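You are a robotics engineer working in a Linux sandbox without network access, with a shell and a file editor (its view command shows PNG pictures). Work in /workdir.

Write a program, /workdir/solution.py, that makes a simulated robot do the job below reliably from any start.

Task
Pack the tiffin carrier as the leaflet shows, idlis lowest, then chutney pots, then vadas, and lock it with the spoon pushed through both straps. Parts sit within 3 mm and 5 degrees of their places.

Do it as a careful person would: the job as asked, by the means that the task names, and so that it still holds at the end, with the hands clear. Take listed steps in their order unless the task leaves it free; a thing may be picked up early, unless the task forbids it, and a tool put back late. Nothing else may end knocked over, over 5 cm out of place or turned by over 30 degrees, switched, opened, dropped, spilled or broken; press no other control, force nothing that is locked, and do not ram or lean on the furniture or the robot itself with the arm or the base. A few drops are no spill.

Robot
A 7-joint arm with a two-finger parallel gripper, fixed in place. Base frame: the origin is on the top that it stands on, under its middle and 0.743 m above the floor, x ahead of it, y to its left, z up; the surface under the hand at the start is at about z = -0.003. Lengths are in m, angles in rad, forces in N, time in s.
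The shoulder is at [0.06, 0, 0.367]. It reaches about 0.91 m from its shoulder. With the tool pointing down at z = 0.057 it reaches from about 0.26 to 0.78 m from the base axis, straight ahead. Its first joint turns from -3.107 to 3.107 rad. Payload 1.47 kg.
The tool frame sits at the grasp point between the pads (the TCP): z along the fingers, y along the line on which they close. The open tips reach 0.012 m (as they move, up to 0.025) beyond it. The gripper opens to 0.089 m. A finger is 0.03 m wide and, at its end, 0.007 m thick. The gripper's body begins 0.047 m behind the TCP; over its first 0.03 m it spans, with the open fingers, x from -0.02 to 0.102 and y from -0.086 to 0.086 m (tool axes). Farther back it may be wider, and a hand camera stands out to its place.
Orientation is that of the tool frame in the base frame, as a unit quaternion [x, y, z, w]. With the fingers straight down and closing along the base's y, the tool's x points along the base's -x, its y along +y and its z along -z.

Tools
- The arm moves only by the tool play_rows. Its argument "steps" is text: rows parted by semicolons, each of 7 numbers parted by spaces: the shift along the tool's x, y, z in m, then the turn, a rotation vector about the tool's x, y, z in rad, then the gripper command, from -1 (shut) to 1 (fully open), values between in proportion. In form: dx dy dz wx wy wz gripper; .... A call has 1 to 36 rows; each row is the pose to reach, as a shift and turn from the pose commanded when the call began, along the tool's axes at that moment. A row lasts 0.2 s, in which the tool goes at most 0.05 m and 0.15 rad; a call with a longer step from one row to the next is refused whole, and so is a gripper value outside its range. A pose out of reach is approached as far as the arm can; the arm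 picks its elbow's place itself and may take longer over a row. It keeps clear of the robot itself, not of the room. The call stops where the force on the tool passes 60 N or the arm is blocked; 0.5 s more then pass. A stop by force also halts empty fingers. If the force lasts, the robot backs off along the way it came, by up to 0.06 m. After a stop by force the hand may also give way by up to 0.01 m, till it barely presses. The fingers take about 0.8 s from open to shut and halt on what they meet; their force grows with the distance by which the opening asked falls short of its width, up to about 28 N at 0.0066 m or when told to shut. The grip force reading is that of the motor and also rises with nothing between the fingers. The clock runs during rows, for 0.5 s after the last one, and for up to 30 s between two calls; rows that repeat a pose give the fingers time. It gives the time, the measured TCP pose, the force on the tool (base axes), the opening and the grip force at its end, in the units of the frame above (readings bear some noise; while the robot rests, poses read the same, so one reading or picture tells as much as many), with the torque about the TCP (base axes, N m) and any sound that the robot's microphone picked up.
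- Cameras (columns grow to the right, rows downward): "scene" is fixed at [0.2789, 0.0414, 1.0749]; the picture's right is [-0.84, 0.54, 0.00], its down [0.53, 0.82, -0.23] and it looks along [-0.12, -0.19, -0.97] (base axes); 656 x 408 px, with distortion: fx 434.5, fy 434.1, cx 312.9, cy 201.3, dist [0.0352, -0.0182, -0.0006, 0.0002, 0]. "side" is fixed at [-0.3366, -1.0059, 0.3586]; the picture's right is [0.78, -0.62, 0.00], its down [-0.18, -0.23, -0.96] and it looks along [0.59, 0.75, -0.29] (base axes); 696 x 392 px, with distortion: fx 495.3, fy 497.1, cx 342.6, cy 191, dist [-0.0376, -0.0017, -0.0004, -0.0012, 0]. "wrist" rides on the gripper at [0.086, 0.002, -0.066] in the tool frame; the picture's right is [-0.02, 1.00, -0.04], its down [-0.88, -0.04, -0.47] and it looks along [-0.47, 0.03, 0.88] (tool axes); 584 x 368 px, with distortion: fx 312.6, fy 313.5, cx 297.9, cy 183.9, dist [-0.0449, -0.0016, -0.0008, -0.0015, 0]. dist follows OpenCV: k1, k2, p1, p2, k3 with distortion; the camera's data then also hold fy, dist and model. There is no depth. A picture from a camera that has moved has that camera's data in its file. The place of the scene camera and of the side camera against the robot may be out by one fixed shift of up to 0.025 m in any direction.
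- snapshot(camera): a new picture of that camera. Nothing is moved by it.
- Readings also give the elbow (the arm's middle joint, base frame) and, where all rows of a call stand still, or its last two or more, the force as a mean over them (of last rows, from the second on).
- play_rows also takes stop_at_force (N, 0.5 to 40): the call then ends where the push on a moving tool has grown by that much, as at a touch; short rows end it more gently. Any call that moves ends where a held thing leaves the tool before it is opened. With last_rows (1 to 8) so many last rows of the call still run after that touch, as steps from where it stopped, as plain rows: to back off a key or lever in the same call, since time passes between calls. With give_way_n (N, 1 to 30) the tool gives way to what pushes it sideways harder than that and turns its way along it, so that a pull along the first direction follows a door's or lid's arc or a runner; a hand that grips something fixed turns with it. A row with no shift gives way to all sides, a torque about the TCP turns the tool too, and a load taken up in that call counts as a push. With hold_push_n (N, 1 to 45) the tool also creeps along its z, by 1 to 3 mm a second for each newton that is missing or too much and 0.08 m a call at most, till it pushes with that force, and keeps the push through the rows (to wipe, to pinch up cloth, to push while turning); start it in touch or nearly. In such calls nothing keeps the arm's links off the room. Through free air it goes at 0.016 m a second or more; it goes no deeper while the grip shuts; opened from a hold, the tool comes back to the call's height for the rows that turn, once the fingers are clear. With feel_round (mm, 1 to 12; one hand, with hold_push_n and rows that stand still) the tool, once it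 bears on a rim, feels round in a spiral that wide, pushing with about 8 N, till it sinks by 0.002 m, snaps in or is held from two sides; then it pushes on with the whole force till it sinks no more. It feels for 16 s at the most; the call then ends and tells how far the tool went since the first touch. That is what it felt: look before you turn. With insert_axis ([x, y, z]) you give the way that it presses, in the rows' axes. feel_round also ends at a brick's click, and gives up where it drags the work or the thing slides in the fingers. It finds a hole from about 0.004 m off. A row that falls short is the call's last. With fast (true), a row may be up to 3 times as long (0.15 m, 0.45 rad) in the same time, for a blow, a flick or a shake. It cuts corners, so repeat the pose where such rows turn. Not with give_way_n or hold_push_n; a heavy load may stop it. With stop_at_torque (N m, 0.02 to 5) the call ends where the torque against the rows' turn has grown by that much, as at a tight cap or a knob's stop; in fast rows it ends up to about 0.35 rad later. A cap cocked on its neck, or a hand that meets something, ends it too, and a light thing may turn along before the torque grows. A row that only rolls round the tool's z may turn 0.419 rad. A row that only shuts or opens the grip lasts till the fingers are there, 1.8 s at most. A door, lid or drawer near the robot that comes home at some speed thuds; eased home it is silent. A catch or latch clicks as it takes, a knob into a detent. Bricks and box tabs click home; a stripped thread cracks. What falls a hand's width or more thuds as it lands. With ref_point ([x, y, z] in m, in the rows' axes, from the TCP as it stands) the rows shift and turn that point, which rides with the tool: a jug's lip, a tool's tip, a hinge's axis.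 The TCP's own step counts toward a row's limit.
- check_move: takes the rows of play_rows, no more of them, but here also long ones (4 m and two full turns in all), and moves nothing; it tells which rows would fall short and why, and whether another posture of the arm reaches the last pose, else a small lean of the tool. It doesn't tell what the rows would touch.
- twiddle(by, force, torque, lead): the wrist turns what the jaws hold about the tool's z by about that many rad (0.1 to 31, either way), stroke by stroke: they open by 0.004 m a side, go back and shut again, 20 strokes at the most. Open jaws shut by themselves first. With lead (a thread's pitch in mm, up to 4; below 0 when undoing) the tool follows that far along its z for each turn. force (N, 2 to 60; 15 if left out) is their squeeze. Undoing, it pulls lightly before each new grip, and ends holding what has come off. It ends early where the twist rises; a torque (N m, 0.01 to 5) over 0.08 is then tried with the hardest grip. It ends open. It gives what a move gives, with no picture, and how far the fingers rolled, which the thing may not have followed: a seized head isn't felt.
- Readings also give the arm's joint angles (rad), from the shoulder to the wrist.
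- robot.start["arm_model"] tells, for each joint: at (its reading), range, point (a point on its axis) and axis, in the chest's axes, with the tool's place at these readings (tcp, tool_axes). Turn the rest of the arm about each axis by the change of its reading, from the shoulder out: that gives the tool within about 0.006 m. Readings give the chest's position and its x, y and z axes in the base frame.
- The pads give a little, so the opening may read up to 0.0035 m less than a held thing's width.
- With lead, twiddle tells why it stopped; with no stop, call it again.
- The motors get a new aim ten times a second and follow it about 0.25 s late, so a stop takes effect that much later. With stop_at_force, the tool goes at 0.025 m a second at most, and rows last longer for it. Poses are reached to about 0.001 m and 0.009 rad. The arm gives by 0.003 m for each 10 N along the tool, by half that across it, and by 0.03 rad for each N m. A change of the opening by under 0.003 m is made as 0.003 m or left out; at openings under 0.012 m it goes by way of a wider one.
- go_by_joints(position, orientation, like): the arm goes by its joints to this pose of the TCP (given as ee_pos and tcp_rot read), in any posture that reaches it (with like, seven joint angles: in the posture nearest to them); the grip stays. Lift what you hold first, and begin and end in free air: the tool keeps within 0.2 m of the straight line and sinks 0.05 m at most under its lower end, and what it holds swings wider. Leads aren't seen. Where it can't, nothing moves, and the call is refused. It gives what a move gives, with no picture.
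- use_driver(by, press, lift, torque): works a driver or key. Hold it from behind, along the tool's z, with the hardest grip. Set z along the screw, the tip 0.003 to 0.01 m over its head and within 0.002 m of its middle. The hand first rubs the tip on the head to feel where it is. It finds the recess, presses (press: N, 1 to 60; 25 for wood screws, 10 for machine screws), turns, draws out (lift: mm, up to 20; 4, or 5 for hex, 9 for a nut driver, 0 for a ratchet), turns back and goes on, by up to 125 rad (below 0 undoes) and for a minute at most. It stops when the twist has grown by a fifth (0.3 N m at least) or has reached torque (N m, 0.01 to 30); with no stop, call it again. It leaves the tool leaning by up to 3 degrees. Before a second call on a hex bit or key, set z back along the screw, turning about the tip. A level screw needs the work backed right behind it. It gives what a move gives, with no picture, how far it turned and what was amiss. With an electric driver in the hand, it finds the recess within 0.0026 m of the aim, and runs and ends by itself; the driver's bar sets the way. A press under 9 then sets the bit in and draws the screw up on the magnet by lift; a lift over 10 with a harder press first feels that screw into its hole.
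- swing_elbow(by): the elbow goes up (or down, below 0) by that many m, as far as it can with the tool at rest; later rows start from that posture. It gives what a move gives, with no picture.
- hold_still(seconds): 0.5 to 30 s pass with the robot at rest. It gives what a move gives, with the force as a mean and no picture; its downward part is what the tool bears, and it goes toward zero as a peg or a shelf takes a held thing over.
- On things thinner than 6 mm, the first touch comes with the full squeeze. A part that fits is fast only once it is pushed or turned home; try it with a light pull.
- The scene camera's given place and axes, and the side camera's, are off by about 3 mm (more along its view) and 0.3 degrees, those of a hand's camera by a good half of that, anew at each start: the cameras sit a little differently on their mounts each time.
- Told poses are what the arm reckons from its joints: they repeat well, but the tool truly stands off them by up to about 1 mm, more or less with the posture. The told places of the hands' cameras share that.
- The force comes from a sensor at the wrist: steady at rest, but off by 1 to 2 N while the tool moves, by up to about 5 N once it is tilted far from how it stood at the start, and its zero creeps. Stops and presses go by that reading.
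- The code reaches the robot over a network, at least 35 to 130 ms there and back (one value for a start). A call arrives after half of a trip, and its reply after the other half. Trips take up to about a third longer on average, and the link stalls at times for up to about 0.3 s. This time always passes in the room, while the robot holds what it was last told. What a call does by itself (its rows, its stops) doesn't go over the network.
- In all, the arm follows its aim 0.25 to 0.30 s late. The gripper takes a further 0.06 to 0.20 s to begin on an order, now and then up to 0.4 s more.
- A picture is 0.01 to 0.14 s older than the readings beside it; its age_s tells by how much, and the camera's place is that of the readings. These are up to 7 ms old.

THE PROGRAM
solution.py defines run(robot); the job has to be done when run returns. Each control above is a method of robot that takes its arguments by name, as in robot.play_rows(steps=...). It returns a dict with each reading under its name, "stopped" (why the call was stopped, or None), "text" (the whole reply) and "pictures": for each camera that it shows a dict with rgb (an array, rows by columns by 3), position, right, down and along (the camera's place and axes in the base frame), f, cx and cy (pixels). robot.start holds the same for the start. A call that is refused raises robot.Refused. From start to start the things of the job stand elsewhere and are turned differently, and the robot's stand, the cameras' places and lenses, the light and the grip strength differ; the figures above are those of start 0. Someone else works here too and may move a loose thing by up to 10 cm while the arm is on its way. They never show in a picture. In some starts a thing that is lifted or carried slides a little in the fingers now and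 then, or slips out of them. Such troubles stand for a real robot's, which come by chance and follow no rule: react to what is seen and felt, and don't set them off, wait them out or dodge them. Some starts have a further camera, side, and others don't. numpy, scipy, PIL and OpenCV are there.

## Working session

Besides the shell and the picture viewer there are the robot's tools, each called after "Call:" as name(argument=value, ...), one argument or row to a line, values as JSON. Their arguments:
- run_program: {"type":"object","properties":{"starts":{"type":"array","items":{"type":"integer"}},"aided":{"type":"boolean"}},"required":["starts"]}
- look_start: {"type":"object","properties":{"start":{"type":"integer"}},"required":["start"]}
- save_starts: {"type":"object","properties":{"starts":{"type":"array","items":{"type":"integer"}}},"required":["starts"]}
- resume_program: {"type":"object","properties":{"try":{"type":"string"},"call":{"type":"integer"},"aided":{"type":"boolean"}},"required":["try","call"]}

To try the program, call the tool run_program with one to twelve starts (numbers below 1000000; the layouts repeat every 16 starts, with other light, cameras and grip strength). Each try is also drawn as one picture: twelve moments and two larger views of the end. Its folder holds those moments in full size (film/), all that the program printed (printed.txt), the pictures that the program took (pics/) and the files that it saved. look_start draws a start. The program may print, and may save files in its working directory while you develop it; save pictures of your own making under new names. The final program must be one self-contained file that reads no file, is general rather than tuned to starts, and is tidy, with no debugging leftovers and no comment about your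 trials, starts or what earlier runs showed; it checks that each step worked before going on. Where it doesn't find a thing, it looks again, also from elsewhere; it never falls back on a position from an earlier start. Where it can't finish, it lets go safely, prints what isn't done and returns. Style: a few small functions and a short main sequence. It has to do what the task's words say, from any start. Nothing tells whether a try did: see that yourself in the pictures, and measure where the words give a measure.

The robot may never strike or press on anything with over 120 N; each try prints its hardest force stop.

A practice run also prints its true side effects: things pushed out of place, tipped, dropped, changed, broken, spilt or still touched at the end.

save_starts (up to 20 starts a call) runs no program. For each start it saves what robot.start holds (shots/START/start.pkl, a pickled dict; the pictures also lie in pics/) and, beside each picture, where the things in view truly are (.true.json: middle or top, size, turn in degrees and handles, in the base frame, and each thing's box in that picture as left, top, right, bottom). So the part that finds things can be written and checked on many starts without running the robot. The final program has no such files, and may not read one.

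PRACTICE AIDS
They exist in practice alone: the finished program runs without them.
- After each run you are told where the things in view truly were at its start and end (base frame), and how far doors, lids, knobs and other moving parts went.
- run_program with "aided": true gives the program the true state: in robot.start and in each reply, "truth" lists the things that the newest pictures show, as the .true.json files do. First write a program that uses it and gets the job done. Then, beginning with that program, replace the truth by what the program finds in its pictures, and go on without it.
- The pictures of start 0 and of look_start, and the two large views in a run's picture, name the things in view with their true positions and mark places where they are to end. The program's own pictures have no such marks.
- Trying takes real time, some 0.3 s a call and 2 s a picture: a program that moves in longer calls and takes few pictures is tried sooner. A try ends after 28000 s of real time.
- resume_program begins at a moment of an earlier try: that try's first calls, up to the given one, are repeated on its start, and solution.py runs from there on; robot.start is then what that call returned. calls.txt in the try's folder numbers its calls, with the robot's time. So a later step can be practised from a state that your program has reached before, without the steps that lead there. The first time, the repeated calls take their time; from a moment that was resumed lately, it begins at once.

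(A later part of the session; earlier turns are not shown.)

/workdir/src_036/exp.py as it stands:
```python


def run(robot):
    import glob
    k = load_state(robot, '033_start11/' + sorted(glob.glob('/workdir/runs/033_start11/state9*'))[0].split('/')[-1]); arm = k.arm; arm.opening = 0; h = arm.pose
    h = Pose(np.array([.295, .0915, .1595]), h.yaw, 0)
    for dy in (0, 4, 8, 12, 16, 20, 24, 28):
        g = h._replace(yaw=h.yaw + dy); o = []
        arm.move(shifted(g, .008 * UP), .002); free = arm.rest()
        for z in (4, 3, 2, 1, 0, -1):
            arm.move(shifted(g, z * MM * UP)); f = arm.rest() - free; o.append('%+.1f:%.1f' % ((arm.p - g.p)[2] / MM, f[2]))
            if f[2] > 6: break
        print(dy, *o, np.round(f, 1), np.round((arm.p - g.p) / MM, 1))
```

```bash
cd /workdir && cat src/bench.py
```

```text
COUNTS = {"pot": 3, "vada": 3, "tin": 3, "frame": 1, "lid": 1, "handle": 1, "spoon": 1, "idli": 4}
TRAY_FLOOR = 4 * MM
STAND = np.vstack([box(-147, 147, 141, z, 40, 40) for z in (45, 65, 85, 100)] +
                  [ring(80, z, 24, x=60) for z in range(100, 450, 25)])[:, :3] * MM


class Bench(Eyes):
    """Where everything on the table is."""

    def __init__(self, arm):
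        super().__init__(arm)
        self.table, self.trays, self.carrier = 0.0, [], Thing("frame", UP)
        self.packed = self.carrier.parts

    @property
    def frame(self):
        return self.all("frame")[0]

    def middle(self, *kinds):
        return np.mean([thing.p for thing in self.all(*kinds)], 0) * FLAT + self.table * UP

    def missing(self):
        return [kind for kind, count in COUNTS.items() if len(self.all(kind)) < count]

    def add(self, kinds, views, centre, radius):
        """Adds what is missing of these kinds and shows in the views."""
        for kind in kinds:
            if kind in self.missing():
                self.things += self.find(kind, views, centre + 2 * MM * UP, radius, COUNTS[kind] - len(self.all(kind)))

    def calibrate(self, views):
        for _ in range(2):
            self.fit(self.all(*COUNTS), views, (5, 5, 0, 2), calibrate=True)
        if self.all("pot", "tin"):
            self.table = np.median([thing.p[2] for thing in self.all("pot", "tin")]) - TRAY_FLOOR

    def survey(self):
        """Looks from above where the scene camera points, then above the trays, then round about."""
        camera = self.arm.robot.start["pictures"]["scene"]
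        aim = camera["position"] - np.multiply(camera["along"], camera["position"][2] / camera["along"][2])
        self.arm.grip(OPEN)
        views = self.look_round(aim)
        self.find_mount(views)
        spots = []
        for kinds in (("pot", "vada"), ("tin", "frame")):
            self.add(kinds, views, aim + self.table * UP, 0.55)
            spots.append(self.middle(kinds[0]) if self.all(kinds[0]) else 2 * aim - np.mean([aim] + spots, 0))
            views += self.look_round(spots[-1])
            self.calibrate(views)
        nearer = -0.12 * unit(self.arm.bearing(aim))
        for spot in spots + [aim]:
            self.take_stock(views, aim + self.table * UP)
            if not self.missing():
                return
            views += self.look_round(spot + nearer)
        raise Trouble("not found: " + ", ".join(self.missing()))

    def take_stock(self, views, centre):
        self.things = []
        self.add(("pot", "vada", "tin", "frame"), views, centre, 0.55)
        self.calibrate(views)
        if self.all("frame") and self.all("pot") and self.all("tin"):
            food, tins = self.middle("pot", "vada"), self.middle("tin")
            self.things += self.search("leaflet", views, self.middle("frame"), 0.3, 0.01, np.arange(0, 360, 3.0))
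            self.add(("spoon",), views, food, 0.28)
            self.add(COUNTS, views, centre, 0.55)
            self.calibrate(views)
            self.trays = [self.find_tray(views, p) for p in (food, tins)]
            for thing in self.things:
                self.settle(thing)

    def obstacles(self, near, skip):
        """Points on all that the hand could touch near a place."""
        others = [thing for thing in self.things if thing is not skip]
        points = [STAND] + [self.place(thing, SHAPES[thing.kind].body) for thing in others]
        for rims in self.trays:
            along = np.vstack([self.place(rim, line((x, -250, 13), (x, 250, 13), 100)[:, :3]) for rim in rims for x in (0, -6)])
            points.append(along[np.all([self.local(rim, along)[:, 0] < 1 for rim in rims], 0)])
        points = np.vstack(points)
        return points[span(points - near) < 0.07 + 3 * np.maximum(points[:, 2] - near[2], 0) + 0.06 * (skip.kind == "tin")]

    def ground(self, p):
        """Height of the tray's floor or of the table under a point."""
        on_tray = any(all(self.local(rim, p)[0] < 0 for rim in rims) for rims in self.trays)
        return self.table + TRAY_FLOOR * on_tray

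    def settle(self, thing):
        """Takes the known height of the ground for a thing that stands on it."""
        if abs(thing.p[2] - self.ground(thing.p)) < 3 * MM:
            thing.p = thing.p * FLAT + self.ground(thing.p) * UP

    def track(self, thing, views, shifts, least, tilt=0, spins=(0,)):
        """Follows a thing that should be about where it was; tells whether it is."""
        p, axes, scores = thing.p, thing.axes, []
        was = self.match(thing, views[-1:])[0]  #DBG
        for by in spins:
            thing.put(p, turn(by) @ axes)
            scores.append(self.match(thing, views, shifts) - 0.08 * ramp(span(shifts), 0, 0.007) - min(abs(by), 4) / 100)
        spin, shift = divmod(np.argmax(scores), len(shifts))
        thing.put(p + shifts[shift], turn(spins[spin]) @ axes)
        self.fit([thing], views, (3, 3 if shifts[:, 2].any() else 0.2, tilt, 0 if thing.kind in ROUND else 2))
        thing.score = self.match(thing, views[-1:])[0]
        found = thing.score > least * TELLS[thing.kind][3]
        log('track' if found else 'LOST', thing, 'by', np.round((thing.p - p) / MM, 1), true_of(thing), 'was%.2f' % was, '+%d' % len(thing.parts))  #DBG
        if not found:
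            thing.put(p, axes)
        return found

    def carrier_shows(self, view):
        """Whether the frame, with all that is in it, plainly stands where it stood."""
        log('shows %.2f' % self.match(self.carrier, [view], square(MM, MM / 2)).max(), true_of(self.frame))  #DBG
        return self.match(self.carrier, [view], square(MM, MM / 2)).max() > 0.19

    def track_carrier(self, views, spin=20):
        """Follows the frame with all that is in it, then the frame and the top tin each by itself."""
        self.carrier.p, self.carrier.axes = self.frame.p, self.frame.axes
        if not self.track(self.carrier, views, square(0.012), 0.6, spins=range(-spin, spin + 1, 2)):
            return False
        self.track(self.frame, views, square(0.002, MM / 2), 0.65, spins=np.arange(-2, 2.1, 0.5))
        for tin in self.top_tin():
            self.track(tin, views, square(0.003), 1.0)
        return True

    def top_tin(self):
        return [thing for thing in self.packed if thing.kind == "tin"][-1:]

    def find_carrier(self):
        """Looks round for the frame with all that is in it."""
        views, carrier, shifts = self.look_round(self.frame.p), self.carrier, square(0.12, 0.003)
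        carrier.put(carrier.p + shifts[self.match(carrier, views, shifts).argmax()], carrier.axes)
        self.track_carrier(views, 88)
        log('find_carrier', carrier, true_of(carrier))  #DBG

    def target(self, kind, place):
        """Where a thing's foot is to end; food goes half of the way with its tin."""
        play = sum((tin.p - self.frame.p) * FLAT for tin in self.top_tin() if kind in FOOD)
        return self.place(self.frame, place) + play / 2

    def find_again(self, thing, hand, goal):
        """Looks round above where a thing was, where the hand was and where it belongs, till it is found."""
        self.things.remove(thing)
        for spot in (thing.p, hand, goal):
            views = self.look_round(spot)
            found = self.find(thing.kind, views, spot * FLAT + (self.table + 2 * MM) * UP, 0.22)
            found += self.find(thing.kind, views, goal, 0.045)
            log('find_again', found)  #DBG
            if found:
                best = max(found, key=lambda t: t.score)
                thing.put(best.p, best.axes)
                self.settle(thing)
                self.things.append(thing)
                return
        raise Lost(f"the {thing.kind} is not to be found")
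```

```bash
cd /workdir && cat src/motion.py src/shapes.py
```

```text
import contextlib
import itertools
from collections import namedtuple

import cv2
import numpy as np
from scipy.spatial.transform import Rotation

MM = 0.001
UP = np.array([0.0, 0.0, 1.0])
FLAT = np.array([1.0, 1.0, 0.0])
OPEN = 0.089
HAND = 0.247
CLEAR_Z = 0.25
TRAVEL_Z = 0.33

Pose = namedtuple("Pose", "p yaw lean")


class Trouble(Exception):
    """A step did not work."""


class Lost(Trouble):
    """A thing is not where it was."""


class OutOfReach(Trouble):
    """The arm does not get to a pose."""


def unit(degrees):
    a = np.radians(degrees)
    return np.stack([np.cos(a), np.sin(a), np.zeros_like(a)], -1)


def heading(v):
    return np.degrees(np.arctan2(v[..., 1], v[..., 0]))


def wrap(degrees, period=360.0):
    return (degrees + period / 2) % period - period / 2


def span(v):
    """Horizontal length."""
    return np.hypot(v[..., 0], v[..., 1])


def turn(yaw):
    return np.array([unit(yaw), unit(yaw + 90), UP]).T


def tool_axes(pose):
    """The hand's camera looks toward yaw; lean tips the top of the hand the same way."""
    u, c, s = unit(pose.yaw), np.cos(np.radians(pose.lean)), np.sin(np.radians(pose.lean))
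    return np.array([s * UP - c * u, unit(pose.yaw + 90), -c * UP - s * u]).T


def shifted(pose, by):
    return pose._replace(p=pose.p + by)


def at_height(pose, z):
    return pose._replace(p=pose.p * FLAT + z * UP)


def between(a, b, step):
    """Poses along the straight way from a to b."""
    way, spin, tip = b.p - a.p, wrap(b.yaw - a.yaw), b.lean - a.lean
    n = int(max(np.linalg.norm(way) / step, np.hypot(spin, tip) / 7)) + 1
    return [Pose(a.p + k * way, a.yaw + k * spin, a.lean + k * tip) for k in np.arange(1, n + 1) / n]


def tip_depth(gap):
    """How far the fingertips stand beyond the TCP."""
    return np.sqrt(0.055 ** 2 - (gap / 2 - 0.009) ** 2) - 0.030


def hand_boxes(gap, shut):
    """Lower and upper corners of boxes (tool axes, y mirrored) that hold the hand between two openings."""
    g, i, t = gap / 2 / MM, shut / 2 / MM, tip_depth(shut) / MM
    boxes = np.array([
        [-12.5, i, t - 42, 12.5, g + 7.5, t], [-15.7, i, t - 42, 15.7, g + 7.5, t - 2],  # fingers
        [-8, i, t - 42, 8, g + 14, t - 9], [-15, 0, -70, 15, g + 14, t - 39],
        [-8, 0, -70, 8, g + 20, t - 42], [-8, 0, -70, 8, g + 28, t - 49],  # links
        [-8, 0, -85, 8, g + 36, t - 56], [-8, 0, -70, 8, g + 47, t - 63],
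        [-23, 0, -150, 23, 51, -47], [-29, 0, -150, 29, 38, -55], [-38, 0, -150, 38, 20, -90],  # body
        [-61, 0, -120, 0, 16, -83], [0, 0, -128, 85, 9, -85], [70, 0, -106, 115, 20, -58],  # box, stalk, camera
        [-42, 0, -330, 42, 28, -150], [-28, 0, -330, 28, 57, -152]])  # wrist
    return boxes[:, :3] * MM, boxes[:, 3:] * MM


def clearances(pose, boxes, points):
    """Least distance from the points to each box of the hand."""
    q = (points - pose.p) @ tool_axes(pose)
    q[:, 1] = abs(q[:, 1])
    q = q[(abs(q[:, 0] - 0.02) < 0.1) & (q[:, 1] < 0.1)].T
    out = [np.maximum(low[:, None] - v, v - high[:, None]) for low, high, v in zip(boxes[0].T, boxes[1].T, q)]
    return np.maximum(np.maximum(out[0], out[1]), out[2]).min(1, initial=0.02)


class Arm:
    def __init__(self, robot):
        self.robot, self.last = robot, robot.start
        self.model = {key: np.array(value) for key, value in robot.start["arm_model"].items()}
        self.chest = np.array(robot.start["chest position"])
        self.shoulder = self.chest + self.model["point"][0]
        self.opening, self.keep_off, self.carrying = OPEN, 0.28, False

    @property
    def p(self):
        return np.array(self.last["ee_pos"])

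    @property
    def axes(self):
        return Rotation.from_quat(self.last["tcp_rot"]).as_matrix()

    @property
    def pose(self):
        axes = self.axes
        return Pose(self.p, heading(axes[:, 1]) - 90, np.degrees(np.arctan2(axes[2, 0], -axes[2, 2])))

    @property
    def gap(self):
        return self.last["finger_gap"]

    def squeeze(self):
        """The mean of a few readings of the grip force."""
        forces = []
        for _ in range(4):
            self.rest()
            forces.append(self.last["finger_force"])
        return np.mean(forces)

    def holding(self):
        return self.gap > 1.5 * MM and (self.last["finger_force"] > 0.7 or self.squeeze() > 0.25)

    def bearing(self, p):
        return heading(p - self.shoulder)

    def stretch(self, pose):
        """Distance from the shoulder to the wrist; the arm is straight at 0.648."""
        z = tool_axes(pose)[:, 2]
        v = pose.p - HAND * z - self.shoulder
        return np.hypot(v @ z, np.linalg.norm(v - (v @ z) * z) - 0.076)

    def twist(self, pose):
        """Angle of the last joint with the elbow up, in degrees."""
        return wrap(180 + self.bearing(pose.p - HAND * tool_axes(pose)[:, 2]) - pose.yaw)

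    def strain(self, pose):
        """How awkward a pose is for the arm: 0 if easy, 10 or more if hardly within reach."""
        radius = span(pose.p - HAND * tool_axes(pose)[:, 2] - self.shoulder)
        free_twist = 80 if span(pose.p - self.shoulder) < 0.23 else 150
        stretch, twist = max(self.stretch(pose), self.stretch(shifted(pose, 0.1 * UP))), abs(self.twist(pose))
        excess = [(0.27 - radius) * 12, (0.24 - radius) * 150, (0.225 - radius) * 400, (stretch - 0.625) * 1000,
                  (twist - free_twist) / 30, (twist - 150) / 3, twist / 900]
        return np.maximum(excess, 0).sum()

    def forward(self, joints):
        """The tool's place and axes, and each joint's point and axis."""
        m, rot, shift, points, axes = self.model, np.eye(3), self.chest, [], []
        turns = Rotation.from_rotvec(m["axis"] * (joints - m["at"])[:, None]).as_matrix()
        for point, axis, step in zip(m["point"], m["axis"], turns):
            points.append(rot @ point + shift)
            axes.append(rot @ axis)
            shift, rot = shift + rot @ (point - step @ point), rot @ step
        return rot @ m["tcp"] + shift, rot @ m["tool_axes"].T, np.array(points), np.array(axes)

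    def solve(self, pose, elbow, joints):
        """Joint angles near the given ones for a pose, with the elbow so far to the side."""
        goal = tool_axes(pose)
        side = unit(self.bearing(pose.p - HAND * goal[:, 2]) + 90)
        for _ in range(25):
            p, rot, points, axes = self.forward(joints)
            error = np.r_[pose.p - p, Rotation.from_matrix(goal @ rot.T).as_rotvec(),
                          elbow - (points[3] - self.shoulder) @ side if elbow else -joints[2]]
            if abs(error).max() < MM:
                break
            last = np.cross(axes, points[3] - points) @ side * (np.arange(7) < 3) if elbow else np.eye(7)[2]
            jac = np.c_[np.cross(axes, p - points), axes, last].T
            joints = joints + np.clip(jac.T @ np.linalg.solve(jac @ jac.T + 1e-4 * np.eye(7), error), -0.3, 0.3)
        return joints

    def postures(self, gate, way):
        """Joint angles at the gate, those first that leave the joints most room along the way from there."""
        seed = np.array([np.radians(self.bearing(gate.p)), 0, 0, 2, 0, 1.1, np.radians(self.twist(gate))])
        found = []
        for elbow in (0, 0.16, -0.16):
            track = [self.solve(gate, elbow, self.solve(gate, 0, seed))]
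            for a, b in zip([gate] + way, way):
                for pose in between(a, b, 0.06):
                    track.append(self.solve(pose, elbow, track[-1]))
            low, high = self.model["range"].T
            room = min(np.min(track - low), np.min(high - track), 0.3)
            found.append((abs(elbow) / 10 + 0.3 * (track[0][2] > 0.1) - room, track[0]))
        return [joints for _, joints in sorted(found, key=lambda f: f[0])]

    def rows(self, poses):
        shifts = (np.array([pose.p for pose in poses]) - self.p) @ self.axes
        turns = Rotation.from_matrix([self.axes.T @ tool_axes(pose) for pose in poses]).as_rotvec()
        rows = np.c_[shifts, turns * (abs(turns).max() > 0.006), np.full(len(poses), self.opening / OPEN * 2 - 1)]
        return ";".join(" ".join(f"{v:.5f}" for v in row) for row in rows)

    def note(self, reply):
        """Keeps a move's readings; tells whether it ended early at a touch ("touch") or for no cause ("again")."""
        self.last = reply
        why = reply["stopped"] or ""
        if "left the tool" in why:
            self.rest()
            if self.carrying and not self.holding():
                raise Lost("it slipped out of the fingers")
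            return "again"
        if "as much as was asked" in why:
            return "touch"
        if why:
            raise Trouble(why)
        if any(key.startswith("out of reach") for key in reply):
            raise OutOfReach("a pose is out of reach")

    def move(self, goal, step=0.025, **options):
        """Goes in a straight line; tells whether a touch ended it."""
        for _ in range(20):
            poses = between(self.pose, goal, step)
            ended = self.note(self.robot.play_rows(steps=self.rows(poses[:36]), **options))
            if ended == "touch" or not ended and len(poses) <= 36:
                return bool(ended)
        raise Trouble("the arm does not get there")

    def ease(self, goal, force, step=0.002):
        """Goes slowly, and on after a passing touch; returns how far from the goal it was held up."""
        left = [np.inf]
        while self.move(goal, step, stop_at_force=force):
            left.append(np.linalg.norm(goal.p - self.p))
            if left[-1] < MM or left[-2] - left[-1] < 0.004:
                return left[-1]
        return 0.0

    def touch(self, force, depth):
        """Sinks in small steps till the hand bears on something; tells whether it does."""
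        free = self.rest()[2]
        for _ in range(round(depth / 0.0007)):
            self.move(shifted(self.pose, -0.0007 * UP))
            log('   feel %.1f %.2f' % (self.p[2] / MM, self.last["force"][2] - free))  #DBG
            if self.rest()[2] - free > force:
                return True
        return False

    def climb(self, z):
        """Goes straight up; where the arm is folded too tightly for that, the hand leans away from the shoulder."""
        for _ in range(6):
            with contextlib.suppress(OutOfReach):
                return self.move(at_height(self.pose, z))
            (p, yaw, lean), out = self.pose, unit(self.bearing(self.p))
            self.move(Pose(p + 2 * MM * (out - UP), yaw, lean + 4 * out @ unit(yaw)))
        raise OutOfReach("the hand does not get up")

    def gate(self, pose):
        """A pose high over the table from which the given one is reached."""
        out = unit(self.bearing(pose.p))
        pose = shifted(at_height(pose, max(pose.p[2], TRAVEL_Z)), max(self.keep_off - span(pose.p - self.shoulder), 0) * out)
        while self.stretch(pose) > 0.61:
            pose = shifted(pose, -0.01 * out)
        return pose

    def travel(self, goal, *then):
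        """Goes high over the table to the goal, in a posture that also reaches the poses after it."""
        if self.p[2] < CLEAR_Z and span(self.p - self.shoulder) < 0.28:
            self.climb(CLEAR_Z)
        if np.linalg.norm(self.gate(self.pose).p - self.p) > 0.01:
            self.move(self.gate(self.pose))
        gate, way = self.gate(goal), [goal]
        if goal.p[2] < CLEAR_Z and span(goal.p - self.shoulder) < 0.28:
            way.insert(0, at_height(goal, CLEAR_Z))
        ahead = way + list(then)
        if not any(self.swing(gate, joints) and self.reaches(ahead) for joints in self.postures(gate, ahead)):
            self.circle(gate)
            if not self.reaches(ahead):
                raise OutOfReach("the way is out of reach")
        for pose in way:
            if np.linalg.norm(pose.p - self.p) > 0.003:
                self.move(pose)

    def circle(self, goal):
        """Goes round the shoulder by rows, without winding the last joint past its stop."""
        here = self.pose
        bearings, radii = self.bearing(np.array([here.p, goal.p])), span(np.array([here.p, goal.p]) - self.shoulder)
        sweep = wrap(bearings[1] - bearings[0])
        spin = sweep + self.twist(here) - self.twist(goal)
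        spin += wrap(goal.yaw - here.yaw - spin)
        for k in np.arange(1, 7) / 6:
            p = self.shoulder + (radii[0] + k * (radii[1] - radii[0])) * unit(bearings[0] + k * sweep)
            pose = Pose(p, here.yaw + k * spin, here.lean + k * (goal.lean - here.lean))
            self.move(at_height(pose, goal.p[2]))

    def reaches(self, way):
        poses = [q for a, b in zip([self.pose] + way, way) for q in between(a, b, 0.025)]
        return "would fall short" not in self.robot.check_move(steps=self.rows(poses[:36]))

    def swing(self, pose, joints):
        """Goes by the joints; tells whether there was a way."""
        try:
            for _ in range(5):
                if not self.note(self.robot.go_by_joints(
                        position=pose.p.tolist(), like=joints.tolist(),
                        orientation=Rotation.from_matrix(tool_axes(pose)).as_quat().tolist())):
                    return True
        except self.robot.Refused:
            pass
        return False

    def grip(self, opening):
        self.opening = opening
        self.last = self.robot.play_rows(steps=f"0 0 0 0 0 0 {opening / OPEN * 2 - 1:.5f}")

    def rest(self, seconds=0.5):
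        """Stands still; returns the mean force."""
        self.last = self.robot.hold_still(seconds=seconds)
        return np.array(self.last.get("mean force", self.last["force"]))


# Shapes are in nominal millimetres from the middle of a thing's foot; the true scale is measured.
# An edge is a set of rows: point, direction, the half widths of its rounding, and the side it is seen from.
BOTH, NEAR, FAR = 0, 1, -1
BINS = 12
RED, BROWN, PALE, DARK, LIGHT, GREEN, HOLE, PRINT = range(BINS, BINS + 8)
Shape = namedtuple("Shape", "edges patches body")


def ring(r, z, n=48, side=BOTH, rounding=(0, 0), x=0, squash=1.0):
    out, along = unit(np.arange(n) * 360 / n), unit(np.arange(n) * 360 / n + 90) * [1, squash, 1]
    return np.c_[r * out * [1, squash, 1] + [x, 0, z], along / span(along)[:, None], np.tile([*rounding, side], (n, 1))]


def line(a, b, n, side=BOTH, rounding=(0, 0)):
    way = np.subtract(b, a)
    return np.c_[a + (np.arange(n)[:, None] + 0.5) / n * way,
                 np.tile([*way / np.linalg.norm(way), *rounding, side], (n, 1))]


def box(x0, x1, y, z, nx, ny, side=BOTH):
    corners = [(x0, -y, z), (x1, -y, z), (x1, y, z), (x0, y, z), (x0, -y, z)]
    return np.vstack([line(a, b, n, side) for a, b, n in zip(corners, corners[1:], (nx, ny, nx, ny))])


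def twice(*edges):
    """The edges and their copies half a turn round."""
    edges = np.vstack(edges)
    return np.vstack([edges, edges * [-1, -1, 1, -1, -1, 1, 1, 1, 1]])


def open_fingers(grow):
    """Their outline as the hand's camera sees it, in the tool's axes."""
    tip, far, side = 11.7 + 1.5 * grow, -15.3 - 1.5 * grow, 51.9 + grow
    one = np.vstack([line((-10, 44.8, tip), (10, 44.8, tip), 10), line((far, 44.8, 5), (far, 44.8, -17), 8),
                     line((15.3, side, 6), (15.3, side, -3), 8), line((14.1, 47, tip), (14.1, 50, tip), 6)])
    return np.vstack([one, one * [1, -1, 1, 1, -1, 1, 1, 1, 1]])


def shape(edges, patches=(), body=()):
    patches = [np.c_[edge[:, :3], np.full(len(edge), colour)] for colour, edge in patches]
    return Shape(np.vstack(edges), np.vstack([np.zeros((0, 4)), *patches]), np.vstack(body or edges)[:, :3])


BASE = np.vstack([ring(67.3, 3.5), ring(61.2, 8.5, 32), ring(58, 4.5, 32, FAR)])
BOWL = ring(23, 14, 40, squash=17 / 23)
GRIP = twice(line((-34, 0, 42), (34, 0, 42), 12, rounding=(7, 7)), line((36, -5, 44), (36, 5, 44), 3))
SOFT, FOOD = ("idli", "vada"), ("idli", "vada", "pot")
ROUND = {"tin": (60, 46), "lid": (62, 9), "idli": (21, 17), "vada": (23, 16), "pot": (23, 30)}
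SHAPES = {
    "tin": shape([ring(62.1, 45, rounding=(0.2, 1)), ring(59.4, 45.7, 24), ring(59.2, 6.6, 32, FAR), ring(61.5, 6.7, 32, NEAR)],
                 body=[ring(r, z, 100) for r in (58.5, 62) for z in (46, 34, 22)]),
    "lid": shape([ring(62.1, 6.7, 64, rounding=(0.2, 1.1)), ring(15, 27, 24)], body=[ring(62, 9, 100), ring(14, 28, 24)]),
    "base": shape([BASE], [(GREEN, ring(73, 0, 12))]),
    "frame": shape([BASE, twice(*[line((x, y, 20), (x, y, 169), 10) for x in (64.5, 67.5) for y in (-11, 11)],
                                *[line((x, -5, z), (x, 5, z), 4) for x in (64.5, 67.5) for z in (157, 175)])],
                   body=[twice(*[line((x, y, 0), (x, y, 178), 30) for x in (64.5, 67.5) for y in (-11, 0, 11)]),
                         ring(67, 4, 80), ring(61, 10, 80)]),
    "idli": shape([ring(14.4, 10, 32, rounding=(6.7, 7.5))], [(PALE, ring(11, 18, 10))],
                  [ring(21, 10, 36), ring(20.5, 13.3, 36), ring(18, 16.5, 24), ring(10, 19.5, 12)]),
    "vada": shape([ring(14, 10, 32, rounding=(10, 10))], [(BROWN, ring(15, 19, 12)), (HOLE, ring(1, 14, 6))],
                  [ring(24, 10, 36), ring(22.5, 15, 36), ring(16, 20, 24)]),
    "pot": shape([ring(22.5, 26.2, 32, rounding=(0.2, 3.7))], [(RED, ring(15, 30, 12)), (RED, ring(2, 30, 6))],
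                 [ring(23, z, 36) for z in (30, 20, 10)] + [ring(12, 30, 16)]),
    "handle": shape([box(-74, 74, 16.25, 3, 14, 5), twice(box(63.2, 68.8, 12.3, 4, 1, 4)), GRIP],
                    [(DARK, line((-33, 0, 42), (33, 0, 42), 15))],
                    [box(-74, 74, 16, 4, 30, 8), box(-42, 42, 7, 47, 20, 3), box(-52, 52, 9, 25, 20, 4)]),
    "spoon": shape([BOWL, line((-180, -4.5, 13), (-25, -4.5, 13), 24),
                    line((-25, 4.5, 13), (-180, 4.5, 13), 24)],
                   body=[BOWL, box(-189, -23, 4.5, 15, 40, 2)]),
    "bowl": shape([BOWL]),
    "grip": shape([GRIP], [(DARK, line((-33, 0, 42), (33, 0, 42), 16))]),
    "fingers": shape([open_fingers(0)], [(DARK, open_fingers(-0.8)), (LIGHT, open_fingers(0.8))]),
    "rim": shape([line((x, -100, 12), (x, 100, 12), 20) for x in (0, -4)],
                 [(GREEN, line((12, -100, 0), (12, 100, 0), 10)), (PALE, line((-3, -100, 12), (-3, 100, 12), 10))]),
    "leaflet": shape([line((0, -200, 2), (0, 200, 2), 20)],
                     [(GREEN, line((-12, -215, 0), (-12, 215, 0), 20))] +
                     [(GREEN, line((0, y, 0), (40, y, 0), 10)) for y in (-240, 240)] +
                     [(PRINT, line((z / 2, -215, z), (z / 2, 215, z), 20)) for z in (8, 60, 120)],
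                     [line((z / 2 - 5, -240, z), (z / 2 - 5, 240, z), 30) for z in range(0, 300, 15)] +
                     [line((120, -600, z), (120, 600, z), 40) for z in range(0, 600, 30)]),
}
ANY = np.zeros(1)
TELLS = {  # the part to look for, its turns, the turns of the whole, the least score
    "pot": ("pot", ANY, ANY, 0.45), "vada": ("vada", ANY, ANY, 0.48), "idli": ("idli", ANY, ANY, 0.52),
    "tin": ("tin", ANY, ANY, 0.22), "lid": ("lid", ANY, ANY, 0.27),
    "frame": ("base", ANY, np.arange(0, 180, 2.0), 0.3),
    "handle": ("grip", np.arange(0, 180, 10.0), np.arange(0, 180, 2.0), 0.3),
    "spoon": ("bowl", np.arange(0, 180, 20.0), np.arange(0, 360, 1.5), 0.35)}


class Thing:
    def __init__(self, kind, p, yaw=0.0, score=0.0):
        self.kind, self.p, self.axes, self.score = kind, np.array(p, float), turn(yaw), score
        self.parts = []

    def put(self, p, axes):
        """Sets its place, and takes its parts along."""
        change = Rotation.from_matrix(axes @ self.axes.T).as_matrix()
        for part in self.parts:
            part.put(p + change @ (part.p - self.p), change @ part.axes)
        self.p, self.axes = p, axes

    @property
    def yaw(self):
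        return heading(self.axes[:, 0])

    @property
    def tilt(self):
        return np.degrees(np.arccos(min(self.axes[2, 2], 1)))
```

```bash
cd /workdir && cat src/vision.py; cat src/dbg.py src/exp.py; cat ed.py
```

```text
def ramp(value, low, high):
    return np.clip((value - low) / (high - low), 0, 1)


def sample(image, pixels):
    pixels = pixels.astype(np.float32)
    return cv2.remap(image, pixels[..., 0], pixels[..., 1], cv2.INTER_LINEAR, borderMode=cv2.BORDER_REPLICATE)


class View:
    """A picture without its distortion, with maps of its edges by direction and of its colours."""

    def __init__(self, picture, arm, mount):
        self.lens = np.array([[picture["f"], 0, picture["cx"]],
                              [0, picture.get("fy", picture["f"]), picture["cy"]], [0, 0, 1]])
        height, width = picture["rgb"].shape[:2]
        dist = np.array(picture.get("dist", np.zeros(5)), float)
        maps = cv2.initUndistortRectifyMap(self.lens, dist, None, self.lens, (width, height), cv2.CV_32FC1)
        rgb = cv2.remap(np.asarray(picture["rgb"], np.uint8), *maps, cv2.INTER_CUBIC, borderMode=cv2.BORDER_REPLICATE)
        self.rgb = cv2.GaussianBlur(rgb.astype(np.float32), (0, 0), 0.7)
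        self.tone = np.sqrt(self.rgb + 10)
        u, _, v = np.linalg.svd([picture["right"], picture["down"], picture["along"]])
        self.told = np.array(picture["position"]), u @ v
        self.tcp, self.tool = arm.p, arm.axes
        self.remount(mount)
        self.clear = np.pad(np.ones((height - 6, width - 6), np.uint8), 3)
        self.mask_hand(arm)
        self.maps = (np.concatenate([self.edge_maps(), self.colour_maps()]) * 100).astype(np.int8)

    def remount(self, mount):
        """Corrects the told place and axes by a shift and a turn along the tool's axes."""
        self.p = self.told[0] + self.tool @ mount[:3]
        self.matrix = self.lens @ Rotation.from_rotvec(self.tool @ mount[3:]).apply(self.told[1])

    def project(self, points):
        q = (points - self.p) @ self.matrix.T
        return q[..., :2] / np.maximum(q[..., 2:], MM)

    def mask_hand(self, arm):
        for low, high in list(zip(*hand_boxes(arm.gap, arm.gap)))[:7]:
            corners = np.array(list(itertools.product(*zip(np.maximum(low, [-1, arm.gap / 2, -1]) - MM, high + MM))))
            for mirror in ([1, 1, 1], [1, -1, 1]):
                hull = cv2.convexHull(self.project(arm.p + corners * mirror @ self.tool.T).astype(np.int32))
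                cv2.fillConvexPoly(self.clear, hull, 0)

    def edge_maps(self):
        gx, gy = (cv2.Scharr(self.tone, cv2.CV_32F, i, 1 - i, scale=1 / 32) for i in (1, 0))
        a, b = (gx * gx - gy * gy).sum(2), (2 * gx * gy).sum(2)
        size = np.sqrt(np.hypot(a, b))
        ridge = size / np.hypot(cv2.dilate(size, np.ones((3, 3))), 2.5 * np.median(size) + 0.01)
        normal = np.arctan2(b, a) / 2
        fits = [np.sin(normal - np.float32(k * np.pi / BINS)) ** 2 for k in range(BINS)]
        return [ridge ** 2 * ((fit * fit) ** 2 - 0.27) / 0.73 for fit in fits]

    def colour_maps(self):
        r, g, b = cv2.split(self.rgb + 10)
        top, warm = np.maximum(np.maximum(r, g), b), (r - g) / (r + g)
        vivid = 1 - np.minimum(np.minimum(r, g), b) / top
        light = top / np.median(top)
        pale = ramp(vivid, 0.5, 0.35) * ramp(warm, -0.09, -0.04) * ramp(light, 0.5, 1.2)
        return [ramp(warm, 0.22, 0.36),
                ramp(warm, 0.08, 0.15) * ramp(warm, 0.48, 0.33) * ramp((g - b) / r, 0.03, 0.15),
                pale,
                ramp(light, 0.85, 0.6) * ramp(vivid, 0.4, 0.25),
                ramp(light, 0.55, 0.75),
                ramp(warm, -0.03, -0.07),
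                ramp(r / cv2.dilate(r, np.ones((15, 15))), 0.85, 0.6) * ramp(warm, -0.15, 0),
                ramp(cv2.erode(r, np.ones((25, 25))) / r, 0.9, 0.7) * pale]

    def cells(self, x, y):
        """Flat indices of pixels; those outside fall on the masked border."""
        height, width = self.clear.shape
        return np.clip(y + 0.5, 0, height - 1).astype(np.int32) * width + np.clip(x + 0.5, 0, width - 1).astype(np.int32)

    def shows(self, p, margin=0.0):
        x, y, z = self.matrix @ (p - self.p)
        height, width = self.clear.shape
        pad = 1.5 * margin * self.lens[0, 0]
        return z > 0.02 and -pad < x < width * z + pad and -pad < y < height * z + pad

    def misfit(self, points, way, reach):
        """For outline points: how many pixels off the nearest edge lies, pixels per metre of shift, and a weight."""
        normal, pixels = way[:, ::-1] * [-1, 1], self.project(points)
        steps = np.arange(-reach - 1, reach + 1.01, 0.25)
        across = pixels[:, None] + steps[:, None] * normal[:, None]
        profile = sum(sample(self.tone, across + k * way[:, None]) for k in (-1.5, 0, 1.5)) / 3
        slope = cv2.GaussianBlur(np.linalg.norm(profile[:, 4:] - profile[:, :-4], axis=2), (5, 1), 1.2)
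        before, mid, after, steps = slope[:, 1:-3], slope[:, 2:-2], slope[:, 3:-1], steps[4:-4]
        peaks = mid * (mid >= before) * (mid > after)
        best = np.argmax(np.sqrt(peaks) * np.exp(-0.7 * (steps / reach) ** 2), 1)
        strength = peaks[np.arange(len(best)), best]
        rates = np.stack([((self.project(points + d) - pixels) * normal).sum(1) for d in np.eye(3) * 1e-5], 1) / 1e-5
        return steps[best], rates, ramp(strength, 0.08, 0.4) * self.clear.take(self.cells(*pixels.T))


def robust_step(jacobian, errors, weights, offset, spread):
    """The change that best explains pixel errors, for unknowns that are offset from a guess of known spread."""
    step = np.zeros(len(spread))
    for width in (2.0, 1.0, 0.7, 0.5):
        weighted = jacobian.T * weights / (1 + ((errors - jacobian @ step) / width) ** 2)
        step = np.linalg.solve(weighted @ jacobian + np.diag(spread ** -2.0), weighted @ errors - offset / spread ** 2)
    return step


def square(half, step=MM, heights=(0,)):
    ticks = np.arange(-round(half / step), round(half / step) + 1) * step
    return np.array(list(itertools.product(ticks, ticks, heights)))


class Eyes:
    """Finds things by laying their shapes over the hand camera's pictures."""

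    def __init__(self, arm):
        self.arm, self.scale, self.mount, self.things = arm, MM, np.zeros(6), []

    def all(self, *kinds):
        return [thing for thing in self.things if thing.kind in kinds]

    def look(self):
        self.arm.rest()
        return View(self.arm.robot.snapshot(camera="wrist")["pictures"]["wrist"], self.arm, self.mount)

    def look_round(self, p):
        """Three pictures from high above a point."""
        views = []
        for side, back, lean in ((80, 0.06, 0), (180, 0.0, 20), (280, 0.06, 0)):
            yaw = self.arm.bearing(p) + side
            with contextlib.suppress(Trouble):
                self.arm.travel(self.arm.gate(Pose(p - back * unit(yaw), yaw, lean)))
                views.append(self.look())
        return views

    def place(self, thing, points):
        return thing.p + np.asarray(points) * (MM if thing.kind in ("leaflet", "fingers") else self.scale) @ thing.axes.T

    def local(self, thing, points):
        return (points - thing.p) @ thing.axes / self.scale

    def hidden(self, points, thing, view):
        """Which of a thing's points lie behind other round things or behind the handle."""
        hidden = np.zeros(len(points), bool)
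        for other in self.all("handle", *ROUND):
            if other is thing or span(other.p - thing.p) > 0.25:
                continue
            q, eye = self.local(other, points), self.local(other, view.p)
            radius, height = ROUND.get(other.kind, (0, 42))
            for z in (6, height / 2, height):
                crossing = q + (eye - q) * (z - q[:, 2:]) / (eye[2] - q[:, 2:])
                if other.kind == "handle":
                    behind = np.all(abs(crossing[:, :2]) < (50, 9), 1)
                else:
                    behind = (span(crossing) < radius) != ((span(q) < radius) & (q[:, 2] > 3))
                hidden |= behind & (q[:, 2] < z)
        return hidden

    def outline(self, thing, view):
        """The points of a thing's edges that face the camera, and their directions in the picture."""
        if thing.parts:
            return map(np.vstack, zip(*[self.outline(part, view) for part in thing.parts if part.kind not in FOOD]))
        edges = SHAPES[thing.kind].edges
        points, along, up = self.place(thing, edges[:, :3]), edges[:, 3:6] @ thing.axes.T, thing.axes[:, 2]
        out = np.cross(along, up)
        facing, above = ((view.p - points) * out).sum(1), (view.p - points) @ up
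        a, b = edges[:, 6:8].T * self.scale
        graze = np.arctan2(-b * facing, a * above)
        points = points + (a * np.cos(graze))[:, None] * out + (b * np.sin(graze))[:, None] * up
        shown = (edges[:, 8] == BOTH) | (edges[:, 8] * facing > 0.08 * above)
        if thing in self.things:
            shown &= ~self.hidden(points, thing, view)
        points, along = points[shown], along[shown]
        way = view.project(points + along * MM / 10) - view.project(points)
        return points, way / (span(way)[:, None] + 1e-12)

    def match(self, thing, views, shifts=np.zeros((1, 3))):
        """How well the pictures show the thing at each shift, from 0 to about 1."""
        edges, patches, _ = SHAPES[thing.kind]
        found, seen = np.zeros((2, len(shifts)))
        for view in views:
            points, way = self.outline(thing, view)
            layers = np.r_[np.round(heading(way) / 180 * BINS) % BINS, patches[:, 3]].astype(np.int32)
            points = np.vstack([points, self.place(thing, patches[:, :3])])
            x, y, z = map(np.add.outer, np.float32(view.matrix @ shifts.T), np.float32(view.matrix @ (points - view.p).T))
            z = np.maximum(z, 1e-6)
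            cells = view.cells(x / z, y / z)
            clear = view.clear.take(cells) | (thing.kind == "fingers")
            found += (view.maps.take(cells + layers * view.clear.size) * clear).sum(1) / 100
            seen += clear.sum(1)
        return found / (seen + 0.15 * (len(edges) + len(patches)))

    def fit(self, things, views, spread, reaches=(3, 2, 1.5), calibrate=False):
        """Fits things to the edges, and with calibrate the camera's mount and the scale, too.

        The spread tells how far they may shift (mm, level and up) and turn (degrees, tilt and yaw)."""
        own = np.repeat(np.r_[np.multiply(spread[:2], MM), np.radians(spread[2:])], [2, 1, 2, 1])
        spread = np.r_[np.repeat([0.3 * MM, 0.02 * MM, 0.004, 0.05], [2, 1, 3, 1]) * calibrate, np.tile(own, len(things))] + 1e-8
        offset = np.zeros(len(spread))
        for reach in reaches:
            rows = [np.zeros((0, len(spread) + 2))]
            for (k, thing), view in itertools.product(enumerate(things), views):
                points, way = self.outline(thing, view)
                if view.clear.take(view.cells(*view.project(points).T)).any():
                    errors, rates, weights = view.misfit(points, way, reach)
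                    rows.append(np.c_[-rates @ view.tool, np.cross(rates, points - view.p) @ view.tool,
                                      ((points - thing.p) * rates).sum(1),
                                      np.kron(np.eye(len(things))[k], np.c_[rates, np.cross(points - thing.p, rates)]),
                                      errors, weights])
            rows = np.vstack(rows)
            step = robust_step(rows[:, :-2], rows[:, -2], rows[:, -1], offset, spread)
            offset += step
            for thing, own in zip(things, step[7:].reshape(-1, 6)):
                thing.put(thing.p + own[:3], Rotation.from_rotvec(own[3:]).as_matrix() @ thing.axes)
            if calibrate:
                self.mount, self.scale = self.mount + step[:6], self.scale * (1 + step[6])
                for view in views:
                    view.remount(self.mount)
        for thing in things:
            thing.score = self.match(thing, views)[0]

    def fit_crease(self, thing, view):
        """Centres a pale thing on pale ground by the crease in which its shading ends."""
        (points, way), shifts, tone = self.outline(thing, view), square(0.007, 0.3 * MM), view.tone.sum(2)
        pixels, normal = view.project(points + shifts[:, None]), way[:, ::-1] * [-1, 1]
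        bends = np.diff([sample(tone, pixels + k * normal) for k in (-2.25, -0.75, 0.75, 2.25)], 2, axis=0)
        sharpness = np.hypot(np.maximum(bends.mean(0), 0), 0.7 * (bends[1] - bends[0]))
        thing.p = thing.p + shifts[np.sqrt(sharpness).sum(1).argmax()]
        log('crease', thing, true_of(thing))  #DBG

    def search(self, kind, views, centre, radius, step=0.003, yaws=(0.0,), keep=1, apart=0.03):
        """The likeliest places, well apart, for a thing of this kind within a radius of the centre."""
        shifts, found = square(min(radius, 15 * step), step), []
        for tile in centre + square(radius, 31 * step):
            showing = [view for view in views if view.shows(tile, 25 * step)]
            for yaw in yaws if showing and span(tile - centre) < radius + 15 * step else ():
                scores = self.match(Thing(kind, tile, yaw), showing, shifts)
                for _ in range(min(keep, 3)):
                    best = scores.argmax()
                    found.append(Thing(kind, tile + shifts[best], yaw, scores[best]))
                    scores = scores * (span(shifts - shifts[best]) > apart)
        return best_apart(found, keep, apart)

    def covers(self, thing, p):
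        """Whether a known thing takes up this place."""
        q = self.local(thing, p)
        if thing.kind in ROUND:
            return span(q) < ROUND[thing.kind][0] + 8 and -8 < q[2] < (4 if thing.kind == "tin" else 12)
        return q[0] > 0 and abs(q[1]) < 300 if thing.kind == "leaflet" else thing.kind == "spoon" and span(q) < 25

    def find(self, kind, views, centre, radius, count=1):
        """Up to so many things of a kind that are not yet known: first by a telling part, then by the whole shape."""
        part, coarse, fine, least = TELLS[kind]
        found = []
        for guess in self.search(part, views, centre, radius, yaws=coarse, keep=count + 24):
            if not any(self.covers(other, guess.p) for other in self.things):
                found += self.search(kind, views, guess.p, 0.004, 0.002, fine)
                self.fit(found[-1:], views, (5, 3, 0, 5))
        return best_apart([thing for thing in found if thing.score > least], count, 0.03)

    def find_mount(self, views):
        """Measures where the camera sits by the outline of the open fingers."""
        shifts = np.array(list(itertools.product(np.arange(-7, 7.1, 0.5) * MM, repeat=3)))
        scores, fingers = 0, Thing("fingers", UP)
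        for view in views:
            fingers.p, fingers.axes = view.tcp, view.tool
            scores = scores + self.match(fingers, [view], shifts @ view.tool.T)
        self.mount[:3] -= shifts[np.argsort(scores)[-8:]].mean(0)
        for view in views:
            view.remount(self.mount)

    def find_tray(self, views, centre):
        """The four rims of the tray round a point."""
        trays, steps = [], np.arange(0.04, 0.26, 0.001)[:, None]
        for yaws in np.arange(90)[:, None] + [0.0, 90, 180, 270]:
            scores = [self.match(Thing("rim", centre, yaw), views, steps * unit(yaw)) for yaw in yaws]
            trays.append([Thing("rim", centre + steps[s.argmax()] * unit(yaw), yaw, s.max()) for s, yaw in zip(scores, yaws)])
        return max(trays, key=lambda rims: sum(rim.score for rim in rims))


def best_apart(things, keep, apart):
    kept = []
    for thing in sorted(things, key=lambda t: -t.score):
        if len(kept) < keep and all(span(thing.p - other.p) > apart for other in kept):
            kept.append(thing)
    return kept


import pickle, time, traceback
LIMIT = 99
import warnings; warnings.simplefilter("error", RuntimeWarning)
_log = open('log.txt', 'w', buffering=1)
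np.set_printoptions(precision=4, suppress=True, linewidth=200)
def log(*a): print(*a, file=_log)
class Spy:
    def __init__(s, r): s.r = r; s.start = r.start; s.Refused = r.Refused; s.n = 0; s.k = 0; s.last = r.start; s.truth = r.start.get('truth'); pickle.dump(dict(r.start), open('start.pkl', 'wb'))
    def __getattr__(s, name):
        def f(**kw):
            s.k += 1
            try: o = getattr(s.r, name)(**kw)
            except s.Refused as e:
                s.k -= 1; log('   #%d REFUSED' % s.k, name, e); raise
            if o.get('truth'): s.truth = o['truth']
            if name == 'snapshot':
                c = dict(o['pictures'][kw['camera']]); l = s.last
                c.update(ee=l['ee_pos'], rot=l['tcp_rot'], truth=o.get('truth'), q=l['joint angles'], gap=l['finger_gap'], cam=kw['camera'], call=s.k)
                pickle.dump(c, open('s%03d.pkl' % s.n, 'wb')); log('   #%d snap s%03d' % (s.k, s.n)); s.n += 1
            elif 'ee_pos' in o:
                s.last = o; A = Rotation.from_quat(o['tcp_rot']).as_matrix()
                log('   #%d' % s.k, name[:4], kw['steps'].count(';') + 1 if 'steps' in kw else '', *['%s=%s' % (k[:7], v) for k, v in kw.items() if k not in ('steps', 'seconds', 'like', 'position', 'orientation')], 't%.0f' % o['time_s'], np.round(np.array(o['ee_pos']) * 1000, 1),
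                    'y%.1f l%.1f r%.1f' % (wrap(heading(A[:, 1]) - 90), np.degrees(np.arctan2(A[2, 0], -A[2, 2])), np.degrees(A[2, 1])), 'F', o.get('mean force', o['force']), 'M', o['moment'], 'g%.1f/%.1f' % (o['finger_gap'] * 1000, o['finger_force']),
                    *(['q', np.round(o['joint angles'], 1)] if name != 'hold_still' else []), o['stopped'] or '', *[k for k in o if k.startswith(('out of', 'sound', 'hear'))], *[l for l in o['text'].split('\n') if 'thud' in l or 'click' in l])
            else: log('   #%d' % s.k, name, o['text'][:300])
            return o
        return f
_run = run
def run(robot):
    global SPY
    SPY = Spy(robot); t = time.process_time()
    try: _run(SPY)
    except Exception: log(traceback.format_exc()); print(traceback.format_exc()[-200:])
    log('cpu', time.process_time() - t)
Thing.__repr__ = lambda s: '%s%s y%.1f t%.1f s%.2f' % (s.kind, np.round(s.p * 1000, 1), s.yaw, s.tilt, s.score)
def true_of(t):
    c = [(np.array([*q['centre'][:2], q['foot_top_z'][0]]), q) for q in SPY.truth or [] if q['name'].split()[-1] == t.kind]
    if not c: return 'no truth'
    p, q = min(c, key=lambda c: np.linalg.norm(c[0] - t.p))
    return 'ERR %s tilt%s' % (np.round((t.p - p) * 1000, 1), q['tilt']) + (' dyaw%.1f' % wrap(t.yaw - q['yaw'], 180) if t.kind in ('frame', 'handle') else '')
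def report(b):
    SPY.truth = SPY.start.get('truth')
    for t in b.things: log('stock', t, true_of(t))
    log('scale', b.scale * 1000, [q['size'][2] / .175 for q in SPY.truth or [] if 'frame' in q['name']], 'table', b.table, 'mount', b.mount * 1000, [[round(r.score, 2) for r in t] for t in b.trays])
    pickle.dump(dict(things=[vars(t) for t in b.things], trays=[[vars(r) for r in t] for t in b.trays], scale=b.scale, mount=b.mount, table=b.table), open('bench.pkl', 'wb'))
def result(b, t, place, off):
    T = SPY.truth or []; f = [q for q in T if 'frame' in q['name']]; s = ''
    if f and t.kind != 'spoon':
        f = f[0]; yaw = b.frame.yaw + wrap(f['yaw'] - b.frame.yaw, 180); goal = np.array([*f['centre'][:2], f['foot_top_z'][0]]) + turn(yaw) @ place * f['size'][2] / 175
        c = [(np.array([*q['centre'][:2], q['foot_top_z'][0]]) - goal, q['tilt']) for q in T if q['name'].split()[-1] == t.kind]
        if c: d, tilt = min(c, key=lambda c: np.linalg.norm(c[0])); s = 'TRUE %s %.1f tilt%s' % (np.round(d * 1000, 1), np.linalg.norm(d) * 1000, tilt)
    log('AGAIN' if t in b.packed else 'RESULT', t.kind, 'seen', np.round(off * 1000, 1), '%.1f' % (np.linalg.norm(off) * 1000), s)
def save_state(k):
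    b = k.bench; log('STATE', SPY.k)
    pickle.dump(dict(things=[vars(t) for t in b.things], trays=[[vars(r) for r in t] for t in b.trays], scale=b.scale, mount=b.mount, table=b.table, packed=[b.things.index(t) for t in b.packed], hold=k.hold, held=k.held and b.things.index(k.held), places={b.things.index(t): p for t, p in k.places.items()}, model=SPY.start.get('arm_model')), open('state%d.pkl' % SPY.k, 'wb'))
def load_state(robot, path):
    d = pickle.load(open('/workdir/runs/' + path, 'rb')); robot.start.setdefault('arm_model', d['model']); k = Packer(robot); b = k.bench
    def th(q): t = Thing('x', UP); vars(t).update(q); return t
    b.things = [th(q) for q in d['things']]; b.trays = [[th(q) for q in t] for t in d['trays']]; b.scale, b.mount, b.table = d['scale'], d['mount'], d['table']
    for i in d['packed']: b.load(b.things[i]) if hasattr(b, 'load') else b.packed.append(b.things[i])
    k.hold = d['hold']; k.held = d['held'] and b.things[d['held']]; k.arm.opening = 0 if k.held else OPEN; k.places = {b.things[i]: p for i, p in d['places'].items()}; k.last_thing = None
    return k


def run(robot):
    k = load_state(robot, '037_start7/state129.pkl'); arm, b = k.arm, k.bench
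    t = [t for t in k.places if t not in b.packed][0]; t.p = np.array([.5237, -.2242, .0049])
    k.inspect([t])
    for mode, gap, size in (('loop', 22, 3), ('hold', 22, 3), ('loop', 16, 3), ('loop', 22, 1.8)):
        o = []
        for a in (270, 180, 90, 0):
            by, p0 = size * MM * unit(a), t.p - b.frame.p; height = TOPS['idli'] * b.scale; u = unit(a)
            pose = k.best_pose(t, [Grasp(ahead * MM, 0, height + abs(lean) / 5000, lean, gap * b.scale, np.arange(0, 360, 10.0)) for lean in (0, -6, 6, -12, 12) for ahead in (0, -5, 5)])
            arm.grip(gap * b.scale); arm.travel(at_height(pose, CLEAR_Z), pose)
            if arm.move(shifted(pose, 0.004 * UP), 0.005, stop_at_force=2): o.append('hit'); k.rise(); continue
            free = arm.rest(); arm.touch(.8, .012); s = arm.p; fs = []
            if mode == 'hold':
                arm.move(shifted(arm.pose, by), .0003, hold_push_n=2.5); fs.append(arm.rest() - free)
            else:
                done = np.zeros(3)
                for _ in range(10):
                    if (by - done) @ u < .4 * MM: break
                    f0 = (arm.rest() - free)[2]; p = arm.p
                    arm.move(shifted(arm.pose, (f0 > .5) * MM * u + np.clip((f0 - 2) * .25, -.5, .7) * MM * UP)); fs.append(arm.rest() - free)
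                    done += (arm.p - p) * (f0 > .5)
            hand = (arm.p - s) @ u; k.rise(); k.inspect([t]); mv = (t.p - b.frame.p - p0) / MM; f = max(fs, key=lambda f: -f @ u)
            o.append('z%.1f %.1f>%.1f%+.1f F%.1f/%.1f/%.1f' % ((s - pose.p)[2] / MM, hand / MM, mv @ u, np.cross(u, mv)[2], -f @ u, f[2], np.max(fs, 0)[2]))
        print(mode, gap, '; '.join(o))
def sub(f,a,b):
    s=open('/workdir/src/'+f).read(); assert s.count(a)==1,(f,a,s.count(a)); open('/workdir/src/'+f,'w').write(s.replace(a,b))
def func(f,name,new):
    "replace a method or function"
    import re
    s=open('/workdir/src/'+f).read(); g=re.search(r'^( *)def %s\('%name,s,re.M); ind=g[1]
    e=re.compile(r'\n+(?= {0,%d}\S)'%len(ind)).search(s,g.end()); end=e.start() if e else len(s)-1
    open('/workdir/src/'+f,'w').write(s[:g.start()]+new.strip('\n')+s[end:] if new else s[:g.start()].rstrip('\n')+s[end:])
```

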